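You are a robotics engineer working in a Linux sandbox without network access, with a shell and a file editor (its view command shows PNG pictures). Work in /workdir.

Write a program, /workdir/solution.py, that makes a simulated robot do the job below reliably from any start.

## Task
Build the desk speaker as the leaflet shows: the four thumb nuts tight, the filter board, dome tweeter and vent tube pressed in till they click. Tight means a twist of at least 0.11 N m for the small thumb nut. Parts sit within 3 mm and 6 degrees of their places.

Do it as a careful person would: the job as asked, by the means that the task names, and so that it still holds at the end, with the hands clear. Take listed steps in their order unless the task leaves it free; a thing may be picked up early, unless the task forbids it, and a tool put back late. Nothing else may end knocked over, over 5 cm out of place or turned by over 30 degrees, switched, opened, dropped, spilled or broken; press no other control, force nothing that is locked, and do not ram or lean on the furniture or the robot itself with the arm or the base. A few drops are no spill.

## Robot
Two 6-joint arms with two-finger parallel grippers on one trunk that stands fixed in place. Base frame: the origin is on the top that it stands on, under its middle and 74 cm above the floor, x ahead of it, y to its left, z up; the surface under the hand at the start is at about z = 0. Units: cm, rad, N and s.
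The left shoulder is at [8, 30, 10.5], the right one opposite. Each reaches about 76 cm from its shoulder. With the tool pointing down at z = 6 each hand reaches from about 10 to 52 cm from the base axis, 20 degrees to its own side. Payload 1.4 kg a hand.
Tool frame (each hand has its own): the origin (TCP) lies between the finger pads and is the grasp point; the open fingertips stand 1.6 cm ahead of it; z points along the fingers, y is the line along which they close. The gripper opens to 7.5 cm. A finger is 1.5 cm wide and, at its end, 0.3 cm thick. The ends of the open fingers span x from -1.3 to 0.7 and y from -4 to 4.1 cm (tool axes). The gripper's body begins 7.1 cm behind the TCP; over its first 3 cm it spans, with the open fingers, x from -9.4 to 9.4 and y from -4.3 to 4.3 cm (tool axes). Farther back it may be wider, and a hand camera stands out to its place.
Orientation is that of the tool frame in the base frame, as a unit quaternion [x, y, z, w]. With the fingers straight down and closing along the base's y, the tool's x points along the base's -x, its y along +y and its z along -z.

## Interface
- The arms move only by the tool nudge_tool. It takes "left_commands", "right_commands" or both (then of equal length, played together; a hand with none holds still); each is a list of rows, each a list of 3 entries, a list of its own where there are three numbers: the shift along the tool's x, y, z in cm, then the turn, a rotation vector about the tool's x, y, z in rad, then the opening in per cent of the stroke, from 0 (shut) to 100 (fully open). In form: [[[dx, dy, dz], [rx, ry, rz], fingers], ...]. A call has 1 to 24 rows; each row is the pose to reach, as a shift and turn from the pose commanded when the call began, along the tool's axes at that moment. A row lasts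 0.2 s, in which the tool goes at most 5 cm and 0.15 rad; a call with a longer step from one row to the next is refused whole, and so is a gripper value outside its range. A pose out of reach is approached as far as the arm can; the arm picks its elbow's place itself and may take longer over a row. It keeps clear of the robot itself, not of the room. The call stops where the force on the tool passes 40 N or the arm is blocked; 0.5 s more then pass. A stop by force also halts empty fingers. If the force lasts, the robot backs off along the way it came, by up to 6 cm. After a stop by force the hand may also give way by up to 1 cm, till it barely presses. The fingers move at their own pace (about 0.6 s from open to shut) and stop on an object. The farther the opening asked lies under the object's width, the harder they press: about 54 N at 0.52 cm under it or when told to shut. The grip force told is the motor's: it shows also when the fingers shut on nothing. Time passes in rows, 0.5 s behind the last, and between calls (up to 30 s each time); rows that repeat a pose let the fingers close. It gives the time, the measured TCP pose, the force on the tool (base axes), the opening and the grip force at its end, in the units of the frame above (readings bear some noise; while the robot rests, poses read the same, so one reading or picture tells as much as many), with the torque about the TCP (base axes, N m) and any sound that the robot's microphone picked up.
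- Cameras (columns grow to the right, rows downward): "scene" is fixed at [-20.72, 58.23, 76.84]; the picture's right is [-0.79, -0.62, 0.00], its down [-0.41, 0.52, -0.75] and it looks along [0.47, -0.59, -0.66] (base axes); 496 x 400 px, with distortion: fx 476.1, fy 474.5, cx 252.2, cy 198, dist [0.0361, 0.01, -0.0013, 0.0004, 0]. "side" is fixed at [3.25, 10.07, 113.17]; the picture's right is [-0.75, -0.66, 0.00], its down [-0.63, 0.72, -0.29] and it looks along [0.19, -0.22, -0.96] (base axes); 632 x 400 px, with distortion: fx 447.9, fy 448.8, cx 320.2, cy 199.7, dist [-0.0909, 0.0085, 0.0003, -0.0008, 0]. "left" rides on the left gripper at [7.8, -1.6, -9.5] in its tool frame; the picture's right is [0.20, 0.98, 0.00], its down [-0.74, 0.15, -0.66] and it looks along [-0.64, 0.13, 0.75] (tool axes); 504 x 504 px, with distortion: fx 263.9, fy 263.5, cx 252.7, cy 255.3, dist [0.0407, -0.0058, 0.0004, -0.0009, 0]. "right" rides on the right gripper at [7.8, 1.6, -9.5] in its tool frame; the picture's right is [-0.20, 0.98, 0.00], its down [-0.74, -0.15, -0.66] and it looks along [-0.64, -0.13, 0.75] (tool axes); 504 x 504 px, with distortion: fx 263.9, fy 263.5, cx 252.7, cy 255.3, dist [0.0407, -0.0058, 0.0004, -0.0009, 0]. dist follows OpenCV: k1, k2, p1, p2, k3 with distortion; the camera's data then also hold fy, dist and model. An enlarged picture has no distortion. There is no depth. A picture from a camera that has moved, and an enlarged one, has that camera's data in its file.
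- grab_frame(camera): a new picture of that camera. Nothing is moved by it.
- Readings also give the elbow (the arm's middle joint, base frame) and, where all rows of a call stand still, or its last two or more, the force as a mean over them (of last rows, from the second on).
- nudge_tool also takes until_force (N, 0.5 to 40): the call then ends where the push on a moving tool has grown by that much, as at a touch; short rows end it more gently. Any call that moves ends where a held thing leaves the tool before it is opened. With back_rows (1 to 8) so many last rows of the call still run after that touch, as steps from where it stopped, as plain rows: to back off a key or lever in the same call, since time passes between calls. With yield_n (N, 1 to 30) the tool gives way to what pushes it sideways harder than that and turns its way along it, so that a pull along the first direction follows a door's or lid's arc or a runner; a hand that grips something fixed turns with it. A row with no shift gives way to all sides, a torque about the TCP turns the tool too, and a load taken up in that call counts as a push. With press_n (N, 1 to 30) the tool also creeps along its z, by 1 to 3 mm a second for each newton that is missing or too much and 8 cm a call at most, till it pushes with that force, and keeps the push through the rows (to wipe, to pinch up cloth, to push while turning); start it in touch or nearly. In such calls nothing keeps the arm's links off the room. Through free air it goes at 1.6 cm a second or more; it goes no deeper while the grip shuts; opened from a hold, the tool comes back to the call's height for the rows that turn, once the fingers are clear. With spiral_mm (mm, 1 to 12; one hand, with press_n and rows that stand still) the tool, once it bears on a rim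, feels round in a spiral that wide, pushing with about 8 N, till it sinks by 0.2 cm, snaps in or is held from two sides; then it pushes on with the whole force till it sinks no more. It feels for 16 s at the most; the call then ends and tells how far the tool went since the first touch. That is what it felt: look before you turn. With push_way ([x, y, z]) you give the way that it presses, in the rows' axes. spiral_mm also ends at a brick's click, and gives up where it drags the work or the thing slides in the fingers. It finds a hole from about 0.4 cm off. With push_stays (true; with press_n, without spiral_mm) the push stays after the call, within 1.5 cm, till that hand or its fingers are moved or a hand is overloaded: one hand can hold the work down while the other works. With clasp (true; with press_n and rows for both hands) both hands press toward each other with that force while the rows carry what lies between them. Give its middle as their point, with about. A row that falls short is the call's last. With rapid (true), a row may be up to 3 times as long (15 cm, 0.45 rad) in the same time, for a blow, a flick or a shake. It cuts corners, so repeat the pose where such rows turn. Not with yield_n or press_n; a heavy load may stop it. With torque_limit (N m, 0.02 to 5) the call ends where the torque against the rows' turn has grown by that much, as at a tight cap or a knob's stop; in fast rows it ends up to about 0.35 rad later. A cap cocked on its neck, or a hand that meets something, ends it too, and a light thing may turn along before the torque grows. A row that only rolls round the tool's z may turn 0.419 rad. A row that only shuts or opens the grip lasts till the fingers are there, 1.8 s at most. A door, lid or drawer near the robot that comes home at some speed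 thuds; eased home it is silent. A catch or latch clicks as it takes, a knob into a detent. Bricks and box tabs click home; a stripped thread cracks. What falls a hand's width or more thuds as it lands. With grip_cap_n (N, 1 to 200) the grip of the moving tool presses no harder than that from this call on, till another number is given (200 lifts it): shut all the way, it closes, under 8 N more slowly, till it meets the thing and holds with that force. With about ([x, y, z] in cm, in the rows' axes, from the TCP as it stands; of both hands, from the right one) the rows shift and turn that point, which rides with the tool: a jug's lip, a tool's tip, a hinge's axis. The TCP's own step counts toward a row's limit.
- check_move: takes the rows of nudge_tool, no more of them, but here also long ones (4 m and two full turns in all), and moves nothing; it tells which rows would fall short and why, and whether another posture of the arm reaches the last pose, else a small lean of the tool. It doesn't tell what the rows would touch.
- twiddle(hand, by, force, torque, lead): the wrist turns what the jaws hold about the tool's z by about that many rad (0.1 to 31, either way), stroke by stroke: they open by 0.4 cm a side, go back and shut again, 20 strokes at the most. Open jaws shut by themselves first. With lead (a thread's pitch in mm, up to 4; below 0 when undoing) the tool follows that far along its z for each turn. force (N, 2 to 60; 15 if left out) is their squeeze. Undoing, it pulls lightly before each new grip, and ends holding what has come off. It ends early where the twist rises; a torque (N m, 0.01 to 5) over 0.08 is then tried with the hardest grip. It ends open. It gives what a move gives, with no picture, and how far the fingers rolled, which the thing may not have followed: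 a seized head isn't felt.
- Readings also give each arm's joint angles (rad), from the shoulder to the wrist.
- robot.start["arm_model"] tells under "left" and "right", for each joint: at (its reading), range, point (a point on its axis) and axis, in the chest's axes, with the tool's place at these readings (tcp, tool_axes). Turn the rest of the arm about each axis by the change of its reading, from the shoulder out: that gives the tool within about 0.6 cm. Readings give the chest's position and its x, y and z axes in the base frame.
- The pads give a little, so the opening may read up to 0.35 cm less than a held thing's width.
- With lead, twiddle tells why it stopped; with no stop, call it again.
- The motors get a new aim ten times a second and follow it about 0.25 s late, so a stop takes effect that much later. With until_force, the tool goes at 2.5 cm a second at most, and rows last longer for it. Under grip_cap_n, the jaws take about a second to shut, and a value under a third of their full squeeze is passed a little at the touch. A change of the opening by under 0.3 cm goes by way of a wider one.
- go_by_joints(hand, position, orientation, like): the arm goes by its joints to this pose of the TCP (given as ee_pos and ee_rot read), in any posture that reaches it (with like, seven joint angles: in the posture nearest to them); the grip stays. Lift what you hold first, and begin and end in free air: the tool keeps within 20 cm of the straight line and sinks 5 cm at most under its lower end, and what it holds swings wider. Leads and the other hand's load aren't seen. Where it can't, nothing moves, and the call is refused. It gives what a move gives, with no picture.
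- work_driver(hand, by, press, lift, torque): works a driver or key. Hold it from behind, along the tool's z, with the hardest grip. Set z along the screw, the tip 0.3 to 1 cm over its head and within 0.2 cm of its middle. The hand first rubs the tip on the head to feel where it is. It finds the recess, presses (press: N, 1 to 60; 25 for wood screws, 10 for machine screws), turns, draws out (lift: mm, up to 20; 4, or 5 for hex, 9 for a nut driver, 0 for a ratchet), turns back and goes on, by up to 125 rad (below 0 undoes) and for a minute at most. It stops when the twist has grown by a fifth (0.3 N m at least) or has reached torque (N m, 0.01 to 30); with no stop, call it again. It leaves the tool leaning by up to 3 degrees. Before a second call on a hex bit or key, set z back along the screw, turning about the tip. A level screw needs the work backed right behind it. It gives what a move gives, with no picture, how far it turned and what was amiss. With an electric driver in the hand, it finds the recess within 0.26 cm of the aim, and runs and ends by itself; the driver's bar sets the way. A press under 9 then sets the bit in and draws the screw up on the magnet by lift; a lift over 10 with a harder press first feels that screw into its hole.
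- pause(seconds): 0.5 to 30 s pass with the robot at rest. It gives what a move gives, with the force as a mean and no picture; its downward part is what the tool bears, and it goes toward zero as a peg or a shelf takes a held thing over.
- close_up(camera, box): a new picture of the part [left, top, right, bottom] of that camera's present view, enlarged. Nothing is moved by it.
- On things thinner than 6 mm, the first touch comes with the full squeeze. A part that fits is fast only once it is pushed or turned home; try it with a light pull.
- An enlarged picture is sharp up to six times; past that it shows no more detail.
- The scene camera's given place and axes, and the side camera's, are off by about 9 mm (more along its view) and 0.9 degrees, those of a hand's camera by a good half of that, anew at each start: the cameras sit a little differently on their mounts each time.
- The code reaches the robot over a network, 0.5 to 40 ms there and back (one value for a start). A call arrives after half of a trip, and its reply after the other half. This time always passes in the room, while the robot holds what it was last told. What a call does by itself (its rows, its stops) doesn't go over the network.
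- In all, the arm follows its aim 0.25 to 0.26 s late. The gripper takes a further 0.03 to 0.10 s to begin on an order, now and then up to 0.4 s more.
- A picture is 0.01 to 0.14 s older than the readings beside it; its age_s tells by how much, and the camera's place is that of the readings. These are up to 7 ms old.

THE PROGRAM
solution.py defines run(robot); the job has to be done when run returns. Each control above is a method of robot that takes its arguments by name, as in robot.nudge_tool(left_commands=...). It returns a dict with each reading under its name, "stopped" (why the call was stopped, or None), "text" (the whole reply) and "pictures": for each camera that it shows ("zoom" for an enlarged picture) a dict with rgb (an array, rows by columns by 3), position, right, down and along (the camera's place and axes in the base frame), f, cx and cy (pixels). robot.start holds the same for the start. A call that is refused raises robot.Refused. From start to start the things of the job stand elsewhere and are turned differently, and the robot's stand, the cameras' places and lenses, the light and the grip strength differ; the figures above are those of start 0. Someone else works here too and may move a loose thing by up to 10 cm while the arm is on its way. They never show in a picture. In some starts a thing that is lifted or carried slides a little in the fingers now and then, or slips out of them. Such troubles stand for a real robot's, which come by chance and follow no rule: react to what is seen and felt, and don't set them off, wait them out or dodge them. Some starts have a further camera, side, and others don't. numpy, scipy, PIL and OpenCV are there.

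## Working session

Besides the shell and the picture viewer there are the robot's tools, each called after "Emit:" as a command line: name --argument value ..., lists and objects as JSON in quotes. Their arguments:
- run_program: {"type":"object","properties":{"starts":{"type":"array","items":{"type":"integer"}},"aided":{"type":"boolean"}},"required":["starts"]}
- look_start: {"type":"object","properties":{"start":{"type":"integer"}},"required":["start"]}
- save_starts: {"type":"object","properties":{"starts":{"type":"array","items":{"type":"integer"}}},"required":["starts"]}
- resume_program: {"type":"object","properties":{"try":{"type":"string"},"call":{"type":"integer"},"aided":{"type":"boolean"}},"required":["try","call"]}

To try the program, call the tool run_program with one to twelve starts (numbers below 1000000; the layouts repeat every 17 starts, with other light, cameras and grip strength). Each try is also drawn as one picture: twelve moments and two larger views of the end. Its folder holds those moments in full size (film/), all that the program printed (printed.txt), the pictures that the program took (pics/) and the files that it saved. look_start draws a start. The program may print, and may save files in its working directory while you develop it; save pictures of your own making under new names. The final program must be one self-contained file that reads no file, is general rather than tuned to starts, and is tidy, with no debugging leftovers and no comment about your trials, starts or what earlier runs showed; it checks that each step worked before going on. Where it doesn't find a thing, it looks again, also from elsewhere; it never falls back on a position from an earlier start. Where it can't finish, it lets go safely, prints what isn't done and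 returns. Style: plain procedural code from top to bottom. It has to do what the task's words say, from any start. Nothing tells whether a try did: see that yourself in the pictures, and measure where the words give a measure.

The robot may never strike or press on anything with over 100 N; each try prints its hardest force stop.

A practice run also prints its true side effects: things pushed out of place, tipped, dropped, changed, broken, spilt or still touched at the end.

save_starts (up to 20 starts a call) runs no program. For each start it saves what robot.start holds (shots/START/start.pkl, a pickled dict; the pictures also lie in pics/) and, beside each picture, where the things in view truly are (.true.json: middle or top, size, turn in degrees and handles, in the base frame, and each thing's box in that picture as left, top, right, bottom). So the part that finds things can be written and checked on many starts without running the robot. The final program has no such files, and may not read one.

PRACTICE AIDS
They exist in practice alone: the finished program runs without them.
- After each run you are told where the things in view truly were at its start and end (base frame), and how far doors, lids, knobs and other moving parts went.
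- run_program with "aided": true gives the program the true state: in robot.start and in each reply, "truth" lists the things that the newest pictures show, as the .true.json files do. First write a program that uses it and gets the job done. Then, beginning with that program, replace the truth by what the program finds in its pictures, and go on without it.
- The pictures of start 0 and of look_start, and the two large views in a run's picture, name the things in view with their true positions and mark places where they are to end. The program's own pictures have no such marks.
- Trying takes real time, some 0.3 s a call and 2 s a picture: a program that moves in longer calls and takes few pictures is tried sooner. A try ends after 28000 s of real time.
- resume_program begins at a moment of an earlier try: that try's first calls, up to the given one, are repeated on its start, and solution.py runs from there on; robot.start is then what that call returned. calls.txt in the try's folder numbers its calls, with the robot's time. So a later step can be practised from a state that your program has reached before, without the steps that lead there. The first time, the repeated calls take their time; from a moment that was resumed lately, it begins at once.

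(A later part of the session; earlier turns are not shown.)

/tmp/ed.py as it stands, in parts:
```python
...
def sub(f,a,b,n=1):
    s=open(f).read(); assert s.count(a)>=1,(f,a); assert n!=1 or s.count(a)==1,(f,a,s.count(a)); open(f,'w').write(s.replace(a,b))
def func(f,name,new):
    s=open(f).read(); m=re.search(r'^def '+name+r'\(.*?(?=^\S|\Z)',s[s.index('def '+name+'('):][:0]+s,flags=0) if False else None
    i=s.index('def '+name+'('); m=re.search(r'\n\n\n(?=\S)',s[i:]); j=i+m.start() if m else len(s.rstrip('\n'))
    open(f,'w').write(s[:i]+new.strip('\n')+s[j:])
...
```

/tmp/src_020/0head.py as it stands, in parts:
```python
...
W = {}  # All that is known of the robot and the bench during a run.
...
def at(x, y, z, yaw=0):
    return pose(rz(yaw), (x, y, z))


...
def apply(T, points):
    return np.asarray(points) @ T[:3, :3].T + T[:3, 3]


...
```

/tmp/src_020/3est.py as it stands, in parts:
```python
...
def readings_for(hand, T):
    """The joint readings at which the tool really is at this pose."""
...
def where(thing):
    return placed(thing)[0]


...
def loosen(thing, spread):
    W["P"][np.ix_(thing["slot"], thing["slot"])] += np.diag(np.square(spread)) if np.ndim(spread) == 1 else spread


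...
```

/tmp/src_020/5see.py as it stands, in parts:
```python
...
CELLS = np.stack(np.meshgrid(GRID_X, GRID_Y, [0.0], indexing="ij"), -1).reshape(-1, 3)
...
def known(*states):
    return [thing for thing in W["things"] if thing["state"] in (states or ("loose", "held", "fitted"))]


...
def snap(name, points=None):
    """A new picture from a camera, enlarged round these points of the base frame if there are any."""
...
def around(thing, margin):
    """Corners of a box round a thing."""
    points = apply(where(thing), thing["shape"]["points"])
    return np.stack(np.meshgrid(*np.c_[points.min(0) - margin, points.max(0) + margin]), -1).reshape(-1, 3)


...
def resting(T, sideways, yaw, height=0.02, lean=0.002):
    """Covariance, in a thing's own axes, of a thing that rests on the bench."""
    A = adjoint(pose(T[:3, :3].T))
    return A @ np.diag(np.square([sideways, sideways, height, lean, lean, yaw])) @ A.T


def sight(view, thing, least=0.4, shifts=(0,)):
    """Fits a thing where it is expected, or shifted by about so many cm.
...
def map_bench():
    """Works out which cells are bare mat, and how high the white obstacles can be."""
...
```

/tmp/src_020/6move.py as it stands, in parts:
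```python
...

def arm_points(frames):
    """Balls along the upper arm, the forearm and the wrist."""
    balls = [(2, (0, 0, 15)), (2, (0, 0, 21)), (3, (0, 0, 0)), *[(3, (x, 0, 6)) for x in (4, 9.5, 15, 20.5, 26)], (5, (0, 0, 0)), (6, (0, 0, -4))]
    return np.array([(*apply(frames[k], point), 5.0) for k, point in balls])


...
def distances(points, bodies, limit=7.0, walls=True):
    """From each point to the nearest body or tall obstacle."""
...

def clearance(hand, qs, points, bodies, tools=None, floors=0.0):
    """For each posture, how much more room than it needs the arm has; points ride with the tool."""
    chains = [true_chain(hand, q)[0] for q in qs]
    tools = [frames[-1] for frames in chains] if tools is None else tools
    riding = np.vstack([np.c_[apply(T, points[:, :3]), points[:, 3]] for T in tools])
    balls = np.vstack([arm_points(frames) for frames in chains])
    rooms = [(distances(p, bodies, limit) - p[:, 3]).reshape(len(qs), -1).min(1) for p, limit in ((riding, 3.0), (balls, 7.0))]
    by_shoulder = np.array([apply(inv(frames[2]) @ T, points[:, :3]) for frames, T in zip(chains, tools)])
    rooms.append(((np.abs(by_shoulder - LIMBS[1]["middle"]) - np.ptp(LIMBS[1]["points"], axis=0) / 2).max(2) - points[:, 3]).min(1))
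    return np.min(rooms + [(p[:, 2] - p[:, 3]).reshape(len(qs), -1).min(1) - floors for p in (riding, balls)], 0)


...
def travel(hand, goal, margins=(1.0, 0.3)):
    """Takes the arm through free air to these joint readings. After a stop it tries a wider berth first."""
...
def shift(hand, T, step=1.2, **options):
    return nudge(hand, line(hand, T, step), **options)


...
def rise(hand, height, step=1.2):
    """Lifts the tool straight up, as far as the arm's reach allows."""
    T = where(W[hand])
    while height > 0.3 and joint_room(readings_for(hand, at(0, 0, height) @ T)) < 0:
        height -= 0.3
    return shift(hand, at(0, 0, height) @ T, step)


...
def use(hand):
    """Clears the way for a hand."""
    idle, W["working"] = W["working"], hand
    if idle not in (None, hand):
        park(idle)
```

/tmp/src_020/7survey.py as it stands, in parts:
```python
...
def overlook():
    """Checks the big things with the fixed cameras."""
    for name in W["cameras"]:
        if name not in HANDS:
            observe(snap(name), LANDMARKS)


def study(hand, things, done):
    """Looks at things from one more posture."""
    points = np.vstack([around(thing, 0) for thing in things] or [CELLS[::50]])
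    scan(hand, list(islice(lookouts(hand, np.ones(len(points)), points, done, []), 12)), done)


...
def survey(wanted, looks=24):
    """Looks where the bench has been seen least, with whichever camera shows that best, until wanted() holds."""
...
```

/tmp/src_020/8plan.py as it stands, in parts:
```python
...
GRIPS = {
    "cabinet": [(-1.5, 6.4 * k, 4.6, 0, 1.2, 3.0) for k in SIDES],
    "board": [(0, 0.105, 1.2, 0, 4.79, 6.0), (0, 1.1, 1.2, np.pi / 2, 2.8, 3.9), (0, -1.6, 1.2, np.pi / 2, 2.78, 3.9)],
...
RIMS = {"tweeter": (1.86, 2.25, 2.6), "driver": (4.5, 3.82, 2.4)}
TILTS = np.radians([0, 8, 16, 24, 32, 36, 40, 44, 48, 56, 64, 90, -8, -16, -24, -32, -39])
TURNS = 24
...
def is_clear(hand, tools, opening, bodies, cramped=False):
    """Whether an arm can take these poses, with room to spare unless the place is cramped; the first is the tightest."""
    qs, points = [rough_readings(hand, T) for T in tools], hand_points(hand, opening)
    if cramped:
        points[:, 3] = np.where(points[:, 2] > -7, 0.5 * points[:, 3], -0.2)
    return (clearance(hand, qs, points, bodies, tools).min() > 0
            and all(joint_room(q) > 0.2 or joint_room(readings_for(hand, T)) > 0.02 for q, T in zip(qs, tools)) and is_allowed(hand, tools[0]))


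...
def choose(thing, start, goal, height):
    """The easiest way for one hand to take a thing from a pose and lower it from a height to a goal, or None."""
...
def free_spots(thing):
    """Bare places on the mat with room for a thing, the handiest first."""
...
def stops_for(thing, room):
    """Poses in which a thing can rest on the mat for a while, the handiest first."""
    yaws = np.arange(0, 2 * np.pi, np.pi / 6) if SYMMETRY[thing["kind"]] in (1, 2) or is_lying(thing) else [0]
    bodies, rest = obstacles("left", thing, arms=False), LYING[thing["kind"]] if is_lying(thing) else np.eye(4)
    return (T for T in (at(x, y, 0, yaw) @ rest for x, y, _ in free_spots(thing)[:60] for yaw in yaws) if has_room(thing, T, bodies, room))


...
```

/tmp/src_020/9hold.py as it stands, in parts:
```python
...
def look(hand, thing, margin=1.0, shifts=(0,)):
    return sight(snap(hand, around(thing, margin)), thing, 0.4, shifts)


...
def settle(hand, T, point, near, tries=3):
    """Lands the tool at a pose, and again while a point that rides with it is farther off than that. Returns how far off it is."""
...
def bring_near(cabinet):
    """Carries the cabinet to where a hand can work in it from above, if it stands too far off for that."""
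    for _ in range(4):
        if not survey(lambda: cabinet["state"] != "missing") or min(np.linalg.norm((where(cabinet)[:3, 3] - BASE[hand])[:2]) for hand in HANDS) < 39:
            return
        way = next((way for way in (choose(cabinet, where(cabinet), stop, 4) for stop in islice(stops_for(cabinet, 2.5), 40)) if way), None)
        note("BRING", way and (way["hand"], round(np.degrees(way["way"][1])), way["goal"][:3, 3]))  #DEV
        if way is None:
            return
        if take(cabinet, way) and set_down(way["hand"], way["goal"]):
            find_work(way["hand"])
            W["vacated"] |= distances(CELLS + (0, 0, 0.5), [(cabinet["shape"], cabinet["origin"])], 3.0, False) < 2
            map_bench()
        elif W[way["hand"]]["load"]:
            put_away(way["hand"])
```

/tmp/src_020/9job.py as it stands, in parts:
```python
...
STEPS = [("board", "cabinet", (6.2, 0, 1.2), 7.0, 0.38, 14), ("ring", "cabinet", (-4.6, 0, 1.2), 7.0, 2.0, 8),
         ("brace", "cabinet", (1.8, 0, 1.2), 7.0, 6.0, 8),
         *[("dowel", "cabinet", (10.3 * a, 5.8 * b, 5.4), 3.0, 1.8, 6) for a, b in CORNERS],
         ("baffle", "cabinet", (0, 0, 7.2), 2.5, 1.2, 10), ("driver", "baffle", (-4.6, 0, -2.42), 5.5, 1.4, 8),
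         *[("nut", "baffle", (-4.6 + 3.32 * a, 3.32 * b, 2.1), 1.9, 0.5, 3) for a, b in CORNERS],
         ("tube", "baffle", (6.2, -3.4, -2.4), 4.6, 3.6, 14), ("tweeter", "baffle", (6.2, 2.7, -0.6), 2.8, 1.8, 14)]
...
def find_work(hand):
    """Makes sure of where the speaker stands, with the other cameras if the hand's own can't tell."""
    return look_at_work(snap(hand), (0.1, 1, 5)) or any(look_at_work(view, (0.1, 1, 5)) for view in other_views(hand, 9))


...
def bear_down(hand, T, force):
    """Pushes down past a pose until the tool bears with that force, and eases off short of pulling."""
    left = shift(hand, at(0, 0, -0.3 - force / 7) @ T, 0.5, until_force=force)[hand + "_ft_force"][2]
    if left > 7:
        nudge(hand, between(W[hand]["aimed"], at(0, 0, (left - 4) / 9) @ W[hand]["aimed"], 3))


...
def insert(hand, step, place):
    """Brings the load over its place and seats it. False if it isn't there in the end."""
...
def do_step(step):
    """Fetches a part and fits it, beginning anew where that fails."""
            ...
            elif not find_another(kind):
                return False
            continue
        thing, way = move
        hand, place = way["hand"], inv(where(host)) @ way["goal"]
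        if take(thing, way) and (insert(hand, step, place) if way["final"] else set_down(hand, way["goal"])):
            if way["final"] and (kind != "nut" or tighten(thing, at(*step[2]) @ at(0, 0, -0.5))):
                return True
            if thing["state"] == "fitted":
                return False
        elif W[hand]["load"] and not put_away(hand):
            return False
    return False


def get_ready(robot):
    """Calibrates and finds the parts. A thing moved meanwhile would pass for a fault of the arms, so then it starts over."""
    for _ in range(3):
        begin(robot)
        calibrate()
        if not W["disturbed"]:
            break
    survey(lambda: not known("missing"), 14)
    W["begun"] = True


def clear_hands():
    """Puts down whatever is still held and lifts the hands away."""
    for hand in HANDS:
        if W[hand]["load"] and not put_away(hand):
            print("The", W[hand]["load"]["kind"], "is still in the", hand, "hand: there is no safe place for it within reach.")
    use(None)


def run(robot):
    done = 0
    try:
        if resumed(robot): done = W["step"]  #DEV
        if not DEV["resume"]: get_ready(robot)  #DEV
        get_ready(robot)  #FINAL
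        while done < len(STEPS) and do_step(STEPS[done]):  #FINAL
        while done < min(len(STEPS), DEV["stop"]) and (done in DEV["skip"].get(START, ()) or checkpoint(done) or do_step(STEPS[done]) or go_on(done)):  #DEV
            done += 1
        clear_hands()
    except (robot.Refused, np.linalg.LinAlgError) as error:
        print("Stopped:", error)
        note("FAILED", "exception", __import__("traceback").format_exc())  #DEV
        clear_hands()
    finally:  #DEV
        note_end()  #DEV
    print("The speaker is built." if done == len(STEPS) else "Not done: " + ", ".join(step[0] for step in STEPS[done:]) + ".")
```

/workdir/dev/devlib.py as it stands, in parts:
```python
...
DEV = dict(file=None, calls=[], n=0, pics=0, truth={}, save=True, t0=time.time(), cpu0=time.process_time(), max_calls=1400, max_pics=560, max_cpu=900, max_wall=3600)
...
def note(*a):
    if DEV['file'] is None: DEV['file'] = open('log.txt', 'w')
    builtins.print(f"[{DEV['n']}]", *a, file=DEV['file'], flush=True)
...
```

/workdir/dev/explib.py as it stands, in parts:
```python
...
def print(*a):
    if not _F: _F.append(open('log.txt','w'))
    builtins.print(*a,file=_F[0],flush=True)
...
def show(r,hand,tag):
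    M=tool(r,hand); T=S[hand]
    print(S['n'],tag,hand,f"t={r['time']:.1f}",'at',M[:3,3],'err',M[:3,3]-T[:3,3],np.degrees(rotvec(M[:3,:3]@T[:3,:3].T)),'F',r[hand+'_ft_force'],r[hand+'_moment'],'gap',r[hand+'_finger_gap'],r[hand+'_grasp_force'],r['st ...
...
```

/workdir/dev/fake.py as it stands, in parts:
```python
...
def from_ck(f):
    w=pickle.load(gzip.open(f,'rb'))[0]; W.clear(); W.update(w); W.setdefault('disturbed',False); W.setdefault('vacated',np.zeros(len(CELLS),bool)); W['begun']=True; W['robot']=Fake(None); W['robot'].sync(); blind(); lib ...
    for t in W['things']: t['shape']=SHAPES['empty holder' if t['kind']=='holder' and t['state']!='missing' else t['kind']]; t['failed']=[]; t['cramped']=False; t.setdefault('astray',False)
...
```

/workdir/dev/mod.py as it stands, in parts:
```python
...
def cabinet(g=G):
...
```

```bash
cd /workdir; cat > /tmp/e1.py <<'P'
exec(open('/tmp/ed.py').read())
sub('6move.py','''def arm_points(frames):
    """Balls along the upper arm, the forearm and the wrist."""''','''def arm_points(frames, radius=5.0):
    """Balls along the upper arm, the forearm and the wrist."""''')
sub('6move.py','''(*apply(frames[k], point), 5.0)''','''(*apply(frames[k], point), radius)''')
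sub('6move.py','''def clearance(hand, qs, points, bodies, tools=None, floors=0.0):''','''def clearance(hand, qs, points, bodies, tools=None, floors=0.0, radius=5.0):''')
sub('6move.py','''np.vstack([arm_points(frames) for frames in chains])''','''np.vstack([arm_points(frames, radius) for frames in chains])''')
sub('8plan.py','''clearance(hand, qs, points, bodies, tools).min() > 0
''','''clearance(hand, qs, points, bodies, tools, radius=4.3 if cramped else 5.0).min() > 0
''')
sub('8plan.py','''-24, -32, -39]''','''-24, -28, -32, -39]''')
sub('8plan.py','''[(-1.5, 6.4 * k, 4.6''','''[(-2.1, 6.4 * k, 4.6''')
func('8plan.py','plan','''def is_handy(thing, way):
    """Whether a way to a thing's place is worth trying; the driver only goes onto its studs from nearly straight above."""
    return way and len(thing["failed"]) < 2 and (thing["kind"] != "driver" or abs(way["way"][1]) < 0.35)


def plan(thing, goal, height):
    """The next move toward a goal: straight there, or to a free spot from which the goal is easier to reach."""
    start, afresh = where(thing), dict(thing, failed=[])
    direct = choose(thing, start, goal, height)
    if not is_handy(thing, direct) and choose(thing, start, start, 3):
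        for stop in islice(stops_for(thing, 1.2), 100 if direct else 300):
            way = choose(thing, start, stop, 3)
            onward = way and choose(afresh, stop, goal, height)
            if is_handy(afresh, onward) if direct else onward:
                return dict(way, final=False)
    return direct and dict(direct, final=True)
''')
sub('8plan.py','''free_spots(thing)[:60] for yaw''','''free_spots(thing)[:100] for yaw''')
sub('9hold.py','''    return sight(snap(hand, around(thing, margin)), thing, 0.4, shifts)''','''    """Fits a thing in an enlarged picture. From low down, few of the black driver's edges show."""
    least = 0.3 if thing["kind"] == "driver" and where(W[hand])[2, 2] > -0.7 else 0.4
    return sight(snap(hand, around(thing, margin)), thing, least, shifts)''')
sub('9hold.py','''    for _ in range(4):
        if not survey(lambda: cabinet''','''    for _ in range(6):
        if not survey(lambda: cabinet''')
sub('9hold.py','''            find_work(way["hand"])
            W["vacated"] |= distances(CELLS + (0, 0, 0.5), [(cabinet["shape"], cabinet["origin"])], 3.0, False) < 2
            map_bench()
''','''            W["vacated"] |= distances(CELLS + (0, 0, 0.5), [(cabinet["shape"], cabinet["origin"])], 3.0, False) < 2
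            loosen(cabinet, resting(where(cabinet), 1.3, 0.05, 0, 0))
            study(way["hand"], [cabinet], [])
            overlook()
''')
sub('9job.py','''            if thing["state"] == "fitted":
                return False
''','''            if thing["state"] == "fitted":
                return False
            thing["failed"] = []
''')
sub('9job.py','''def get_ready(robot):''','''def press_flush(dowel):
    """Presses on a dowel with shut fingers, since it can work its way up while the baffle is pushed and twisted."""
    proud = at(0, 0, 1.4) @ where(dowel)
    way = choose(dowel, proud, proud, 2)
    note("FLUSH", way and (way["hand"], round(np.degrees(way["way"][1]))))  #DEV
    if way is None:
        return
    hand = way["hand"]
    use(hand)
    W[hand]["opening"] = 0.1
    if not travel(hand, readings_for(hand, at(0, 0, 2) @ proud @ way["grip"])):
        return
    find_work(hand)
    T = at(0, 0, 1) @ where(dowel) @ way["grip"]
    for force in (7, 12):
        settle(hand, at(0, 0, 0.9) @ T, (0, 0, 1.6), 0.12, 2)
        bear_down(hand, T, force)
        off = apply(where(W[hand]), (0, 0, 1.6)) - apply(T, (0, 0, 1.6))
        note("FLUSHED", force, off)  #DEV
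        shift(hand, at(0, 0, 1.4) @ T, 0.6)
        if off[2] < 0.15:
            break
    rise(hand, 1)


def get_ready(robot):''')
sub('9job.py','''            done += 1
        clear_hands()
    except''','''            done += 1
        for thing in known("fitted"):
            if thing["kind"] == "dowel" and done == len(STEPS):
                press_flush(thing)
        clear_hands()
    except''')
P
python3 /tmp/e1.py; python3 dev/build.py lib; cat > /tmp/t13.py <<'P'
import sys; sys.path.insert(0,'/workdir/dev')
from fake import *
import fake
first=True
for a in sys.argv[1:]:
    run,k0,k1=a.split(':')
    from_ck(f'/workdir/runs/{run}/ck{k0}.pkl'); W['time']=0
    if first: fake.blind=lambda:None; first=False; _drag=lib.drag; lib.drag=lambda t:(setattr(W['robot'],'width',.6),_drag(t))[1]
    f='/tmp/fake_x.txt'; lib.DEV['file']=open(f,'w'); lib.DEV['n']=0; lib.DEV['cpu0']=time.process_time()
    lib.snap=lambda name,*a:dict(camera=W['cameras'][name])
    print(a,end=' ')
    for k in range(int(k0),int(k1)+1):
        t=time.time(); ok=lib.do_step(STEPS[k]); print(f"{STEPS[k][0][:3]}{'' if ok else '!!'}{time.time()-t:.0f}",end=' ',flush=True)
    if k==14:
        for th in known('fitted'):
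            if th['kind']=='dowel': lib.press_flush(th)
    print(); print('   ',' ; '.join(l.split(' ',1)[1].strip()[:60] for l in open(f) if any(w in l for w in ('PLAN','FLUSH ','no route','BRING','DRAG','beyond'))))
P
timeout 550 python3 /tmp/t13.py 020_start166:12:14 020_start183:8:8 020_start155:8:8 020_start172:14:14 020_start145:14:14 020_start153:14:14 020_start147:14:14 020_start143:14:14 020_start155:0:0 020_start183:0:0 | cut -c1-600
```

```text
020_start166:12:14 nut7 tub1 twe1 
    PLAN nut None ; DRAG nut False ; PLAN nut ('right', 0, -24, 7, False, 1.69) cramped ; PLAN nut ('left', 0, 0, 16, True, 0.61) ; PLAN tube ('left', 0, 24, 19, True, 0.96) ; PLAN tweeter None ; DRAG tweeter ('right', array([-15.97,  -1.03,  -0.  ])) ; PLAN tweeter ('left', 0, 36, 22, True, 1.59) ; FLUSH ('left', 0) ; FLUSH ('left', 8) ; FLUSH ('left', 8) ; FLUSH ('left', 0)
020_start183:8:8 dri1 
    PLAN driver ('left', 0, 24, 22, False, 1.03) ; PLAN driver ('left', 0, 8, 22, True, 0.65)
020_start155:8:8 dri!!14 
    PLAN driver None ; DRAG driver None ; PLAN driver None cramped ; PLAN driver None ; DRAG driver None ; PLAN driver None cramped ; PLAN driver None ; DRAG driver None ; PLAN driver None cramped
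020_start172:14:14 twe2 
    PLAN tweeter None ; DRAG tweeter ('right', array([-15.98,  -0.8 ,  -0.  ])) ; PLAN tweeter ('right', 0, 36, 0, False, 1.35) ; PLAN tweeter ('left', 0, 16, 18, True, 1.03) ; FLUSH ('left', 0) ; FLUSH ('left', 0) ; FLUSH ('left', 0) ; FLUSH ('left', 0)
020_start145:14:14 twe0 
    PLAN tweeter ('left', 0, 24, 1, True, 1.15) ; FLUSH ('left', 0) ; FLUSH ('left', 0) ; FLUSH ('left', 0) ; FLUSH ('left', 0)
020_start153:14:14 twe0 
    PLAN tweeter ('right', 0, 16, 3, True, 0.82) ; FLUSH ('right', 0) ; FLUSH ('right', 0) ; FLUSH ('right', 0) ; FLUSH ('right', 0)
020_start147:14:14 twe0 
    PLAN tweeter ('left', 0, 0, 4, True, 0.46) ; FLUSH ('left', 8) ; FLUSH ('left', 0) ; FLUSH ('left', 0) ; FLUSH ('left', 0)
020_start143:14:14 twe0 
    PLAN tweeter ('left', 0, 8, 0, True, 0.88) ; FLUSH ('right', 0) ; FLUSH ('right', 0) ; FLUSH ('right', 0) ; FLUSH ('right', 8)
020_start155:0:0 boa5 
    BRING ('left', 0, array([30., 27.,  0.])) ; PLAN board ('left', 0, 16, 12, True, 1.49)
020_start183:0:0 boa4 
    BRING ('left', 32, array([33., 24.,  0.])) ; PLAN board ('right', 0, 0, 12, False, 1.01) ; PLAN board ('left', 0, 16, 0, True, 1.17)
```

```bash
cd /workdir; wc -l src/*; grep -n "def plan_drag" -A70 src/*.py | head -170
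```

```text
    61 src/0head.py
    47 src/1arm.py
   139 src/2shapes.py
   128 src/3est.py
   187 src/4fit.py
   369 src/5see.py
   309 src/6move.py
   135 src/7survey.py
   202 src/8plan.py
   209 src/9hold.py
   451 src/9job.py
  2237 total
src/8plan.py:189:def plan_drag(thing):
src/8plan.py-190-    """Hand, pinch and shift with which a part that no grip reaches can be drawn to where one does, or None."""
src/8plan.py-191-    start, opening = where(thing), RIMS[thing["kind"]][2]
src/8plan.py-192-    for hand in sorted(HANDS, key=lambda hand: np.linalg.norm(start[:3, 3] - BASE[hand])):
src/8plan.py-193-        bodies = obstacles(hand, thing, arms=False)
src/8plan.py-194-        for T, length, heading in product(islice(rim_pinches(thing, hand, bodies), 4), (16, 12, 8), (0, 0.3, -0.3, 0.6, -0.6)):
src/8plan.py-195-            pull = -length * rz(np.arctan2(T[1, 2], T[0, 2]) + heading)[:, 0]
src/8plan.py-196-            moves = [at(*pull * share) for share in (1, 0.8, 0.55, 0.3)]
src/8plan.py-197-            tools = [moves[0] @ T @ at(0, 0, -4)] + [move @ T for move in moves]
src/8plan.py-198-            if (all(distances(edge_points(thing["shape"], move @ start, 0), bodies).min() > 1 for move in moves)
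src/8plan.py-199-                    and on_grid(W["space"], np.array([(move @ start)[:3, 3] for move in moves[:2]])).min() > 1.5
src/8plan.py-200-                    and strain(hand, tools) and is_clear(hand, tools, opening, bodies) and choose(thing, moves[0] @ start, moves[0] @ start, 3)):
src/8plan.py-201-                return hand, inv(start) @ T, moves[0]
src/8plan.py-202-    return None
```

```bash
cd /workdir; cat /tmp/t13.py; diff -r /tmp/src_020 src | head -200
```

```text
import sys; sys.path.insert(0,'/workdir/dev')
from fake import *
import fake
first=True
for a in sys.argv[1:]:
    run,k0,k1=a.split(':')
    from_ck(f'/workdir/runs/{run}/ck{k0}.pkl'); W['time']=0
    if first: fake.blind=lambda:None; first=False; _drag=lib.drag; lib.drag=lambda t:(setattr(W['robot'],'width',.6),_drag(t))[1]
    f='/tmp/fake_x.txt'; lib.DEV['file']=open(f,'w'); lib.DEV['n']=0; lib.DEV['cpu0']=time.process_time()
    lib.snap=lambda name,*a:dict(camera=W['cameras'][name])
    print(a,end=' ')
    for k in range(int(k0),int(k1)+1):
        t=time.time(); ok=lib.do_step(STEPS[k]); print(f"{STEPS[k][0][:3]}{'' if ok else '!!'}{time.time()-t:.0f}",end=' ',flush=True)
    if k==14:
        for th in known('fitted'):
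            if th['kind']=='dowel': lib.press_flush(th)
    print(); print('   ',' ; '.join(l.split(' ',1)[1].strip()[:60] for l in open(f) if any(w in l for w in ('PLAN','FLUSH ','no route','BRING','DRAG','beyond'))))
diff -r /tmp/src_020/6move.py src/6move.py
45c45
< def arm_points(frames):
---
> def arm_points(frames, radius=5.0):
48c48
<     return np.array([(*apply(frames[k], point), 5.0) for k, point in balls])
---
>     return np.array([(*apply(frames[k], point), radius) for k, point in balls])
87c87
< def clearance(hand, qs, points, bodies, tools=None, floors=0.0):
---
> def clearance(hand, qs, points, bodies, tools=None, floors=0.0, radius=5.0):
92c92
<     balls = np.vstack([arm_points(frames) for frames in chains])
---
>     balls = np.vstack([arm_points(frames, radius) for frames in chains])
diff -r /tmp/src_020/8plan.py src/8plan.py
5c5
<     "cabinet": [(-1.5, 6.4 * k, 4.6, 0, 1.2, 3.0) for k in SIDES],
---
>     "cabinet": [(-2.1, 6.4 * k, 4.6, 0, 1.2, 3.0) for k in SIDES],
19c19
< TILTS = np.radians([0, 8, 16, 24, 32, 36, 40, 44, 48, 56, 64, 90, -8, -16, -24, -32, -39])
---
> TILTS = np.radians([0, 8, 16, 24, 32, 36, 40, 44, 48, 56, 64, 90, -8, -16, -24, -28, -32, -39])
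76c76
<     return (clearance(hand, qs, points, bodies, tools).min() > 0
---
>     return (clearance(hand, qs, points, bodies, tools, radius=4.3 if cramped else 5.0).min() > 0
157c157,162
<     return (T for T in (at(x, y, 0, yaw) @ rest for x, y, _ in free_spots(thing)[:60] for yaw in yaws) if has_room(thing, T, bodies, room))
---
>     return (T for T in (at(x, y, 0, yaw) @ rest for x, y, _ in free_spots(thing)[:100] for yaw in yaws) if has_room(thing, T, bodies, room))
> 
> 
> def is_handy(thing, way):
>     """Whether a way to a thing's place is worth trying; the driver only goes onto its studs from nearly straight above."""
>     return way and len(thing["failed"]) < 2 and (thing["kind"] != "driver" or abs(way["way"][1]) < 0.35)
161,170c166,175
<     """The next move toward a goal: straight there, or to a free spot from which the goal can be reached."""
<     start = where(thing)
<     way = choose(thing, start, goal, height)
<     if way:
<         return dict(way, final=True)
<     for stop in islice(stops_for(thing, 1.2), 300) if choose(thing, start, start, 3) else ():
<         way = choose(thing, start, stop, 3)
<         if way and choose(thing, stop, goal, height):
<             return dict(way, final=False)
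<     return None
---
>     """The next move toward a goal: straight there, or to a free spot from which the goal is easier to reach."""
>     start, afresh = where(thing), dict(thing, failed=[])
>     direct = choose(thing, start, goal, height)
>     if not is_handy(thing, direct) and choose(thing, start, start, 3):
>         for stop in islice(stops_for(thing, 1.2), 100 if direct else 300):
>             way = choose(thing, start, stop, 3)
>             onward = way and choose(afresh, stop, goal, height)
>             if is_handy(afresh, onward) if direct else onward:
>                 return dict(way, final=False)
>     return direct and dict(direct, final=True)
diff -r /tmp/src_020/9hold.py src/9hold.py
4c4,6
<     return sight(snap(hand, around(thing, margin)), thing, 0.4, shifts)
---
>     """Fits a thing in an enlarged picture. From low down, few of the black driver's edges show."""
>     least = 0.3 if thing["kind"] == "driver" and where(W[hand])[2, 2] > -0.7 else 0.4
>     return sight(snap(hand, around(thing, margin)), thing, least, shifts)
194c196
<     for _ in range(4):
---
>     for _ in range(6):
202d203
<             find_work(way["hand"])
204c205,207
<             map_bench()
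---
>             loosen(cabinet, resting(where(cabinet), 1.3, 0.05, 0, 0))
>             study(way["hand"], [cabinet], [])
>             overlook()
diff -r /tmp/src_020/9job.py src/9job.py
381a382
>             thing["failed"] = []
386a388,412
> def press_flush(dowel):
>     """Presses on a dowel with shut fingers, since it can work its way up while the baffle is pushed and twisted."""
>     proud = at(0, 0, 1.4) @ where(dowel)
>     way = choose(dowel, proud, proud, 2)
>     note("FLUSH", way and (way["hand"], round(np.degrees(way["way"][1]))))  #DEV
>     if way is None:
>         return
>     hand = way["hand"]
>     use(hand)
>     W[hand]["opening"] = 0.1
>     if not travel(hand, readings_for(hand, at(0, 0, 2) @ proud @ way["grip"])):
>         return
>     find_work(hand)
>     T = at(0, 0, 1) @ where(dowel) @ way["grip"]
>     for force in (7, 12):
>         settle(hand, at(0, 0, 0.9) @ T, (0, 0, 1.6), 0.12, 2)
>         bear_down(hand, T, force)
>         off = apply(where(W[hand]), (0, 0, 1.6)) - apply(T, (0, 0, 1.6))
>         note("FLUSHED", force, off)  #DEV
>         shift(hand, at(0, 0, 1.4) @ T, 0.6)
>         if off[2] < 0.15:
>             break
>     rise(hand, 1)
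> 
> 
414a441,443
>         for thing in known("fitted"):
>             if thing["kind"] == "dowel" and done == len(STEPS):
>                 press_flush(thing)
```

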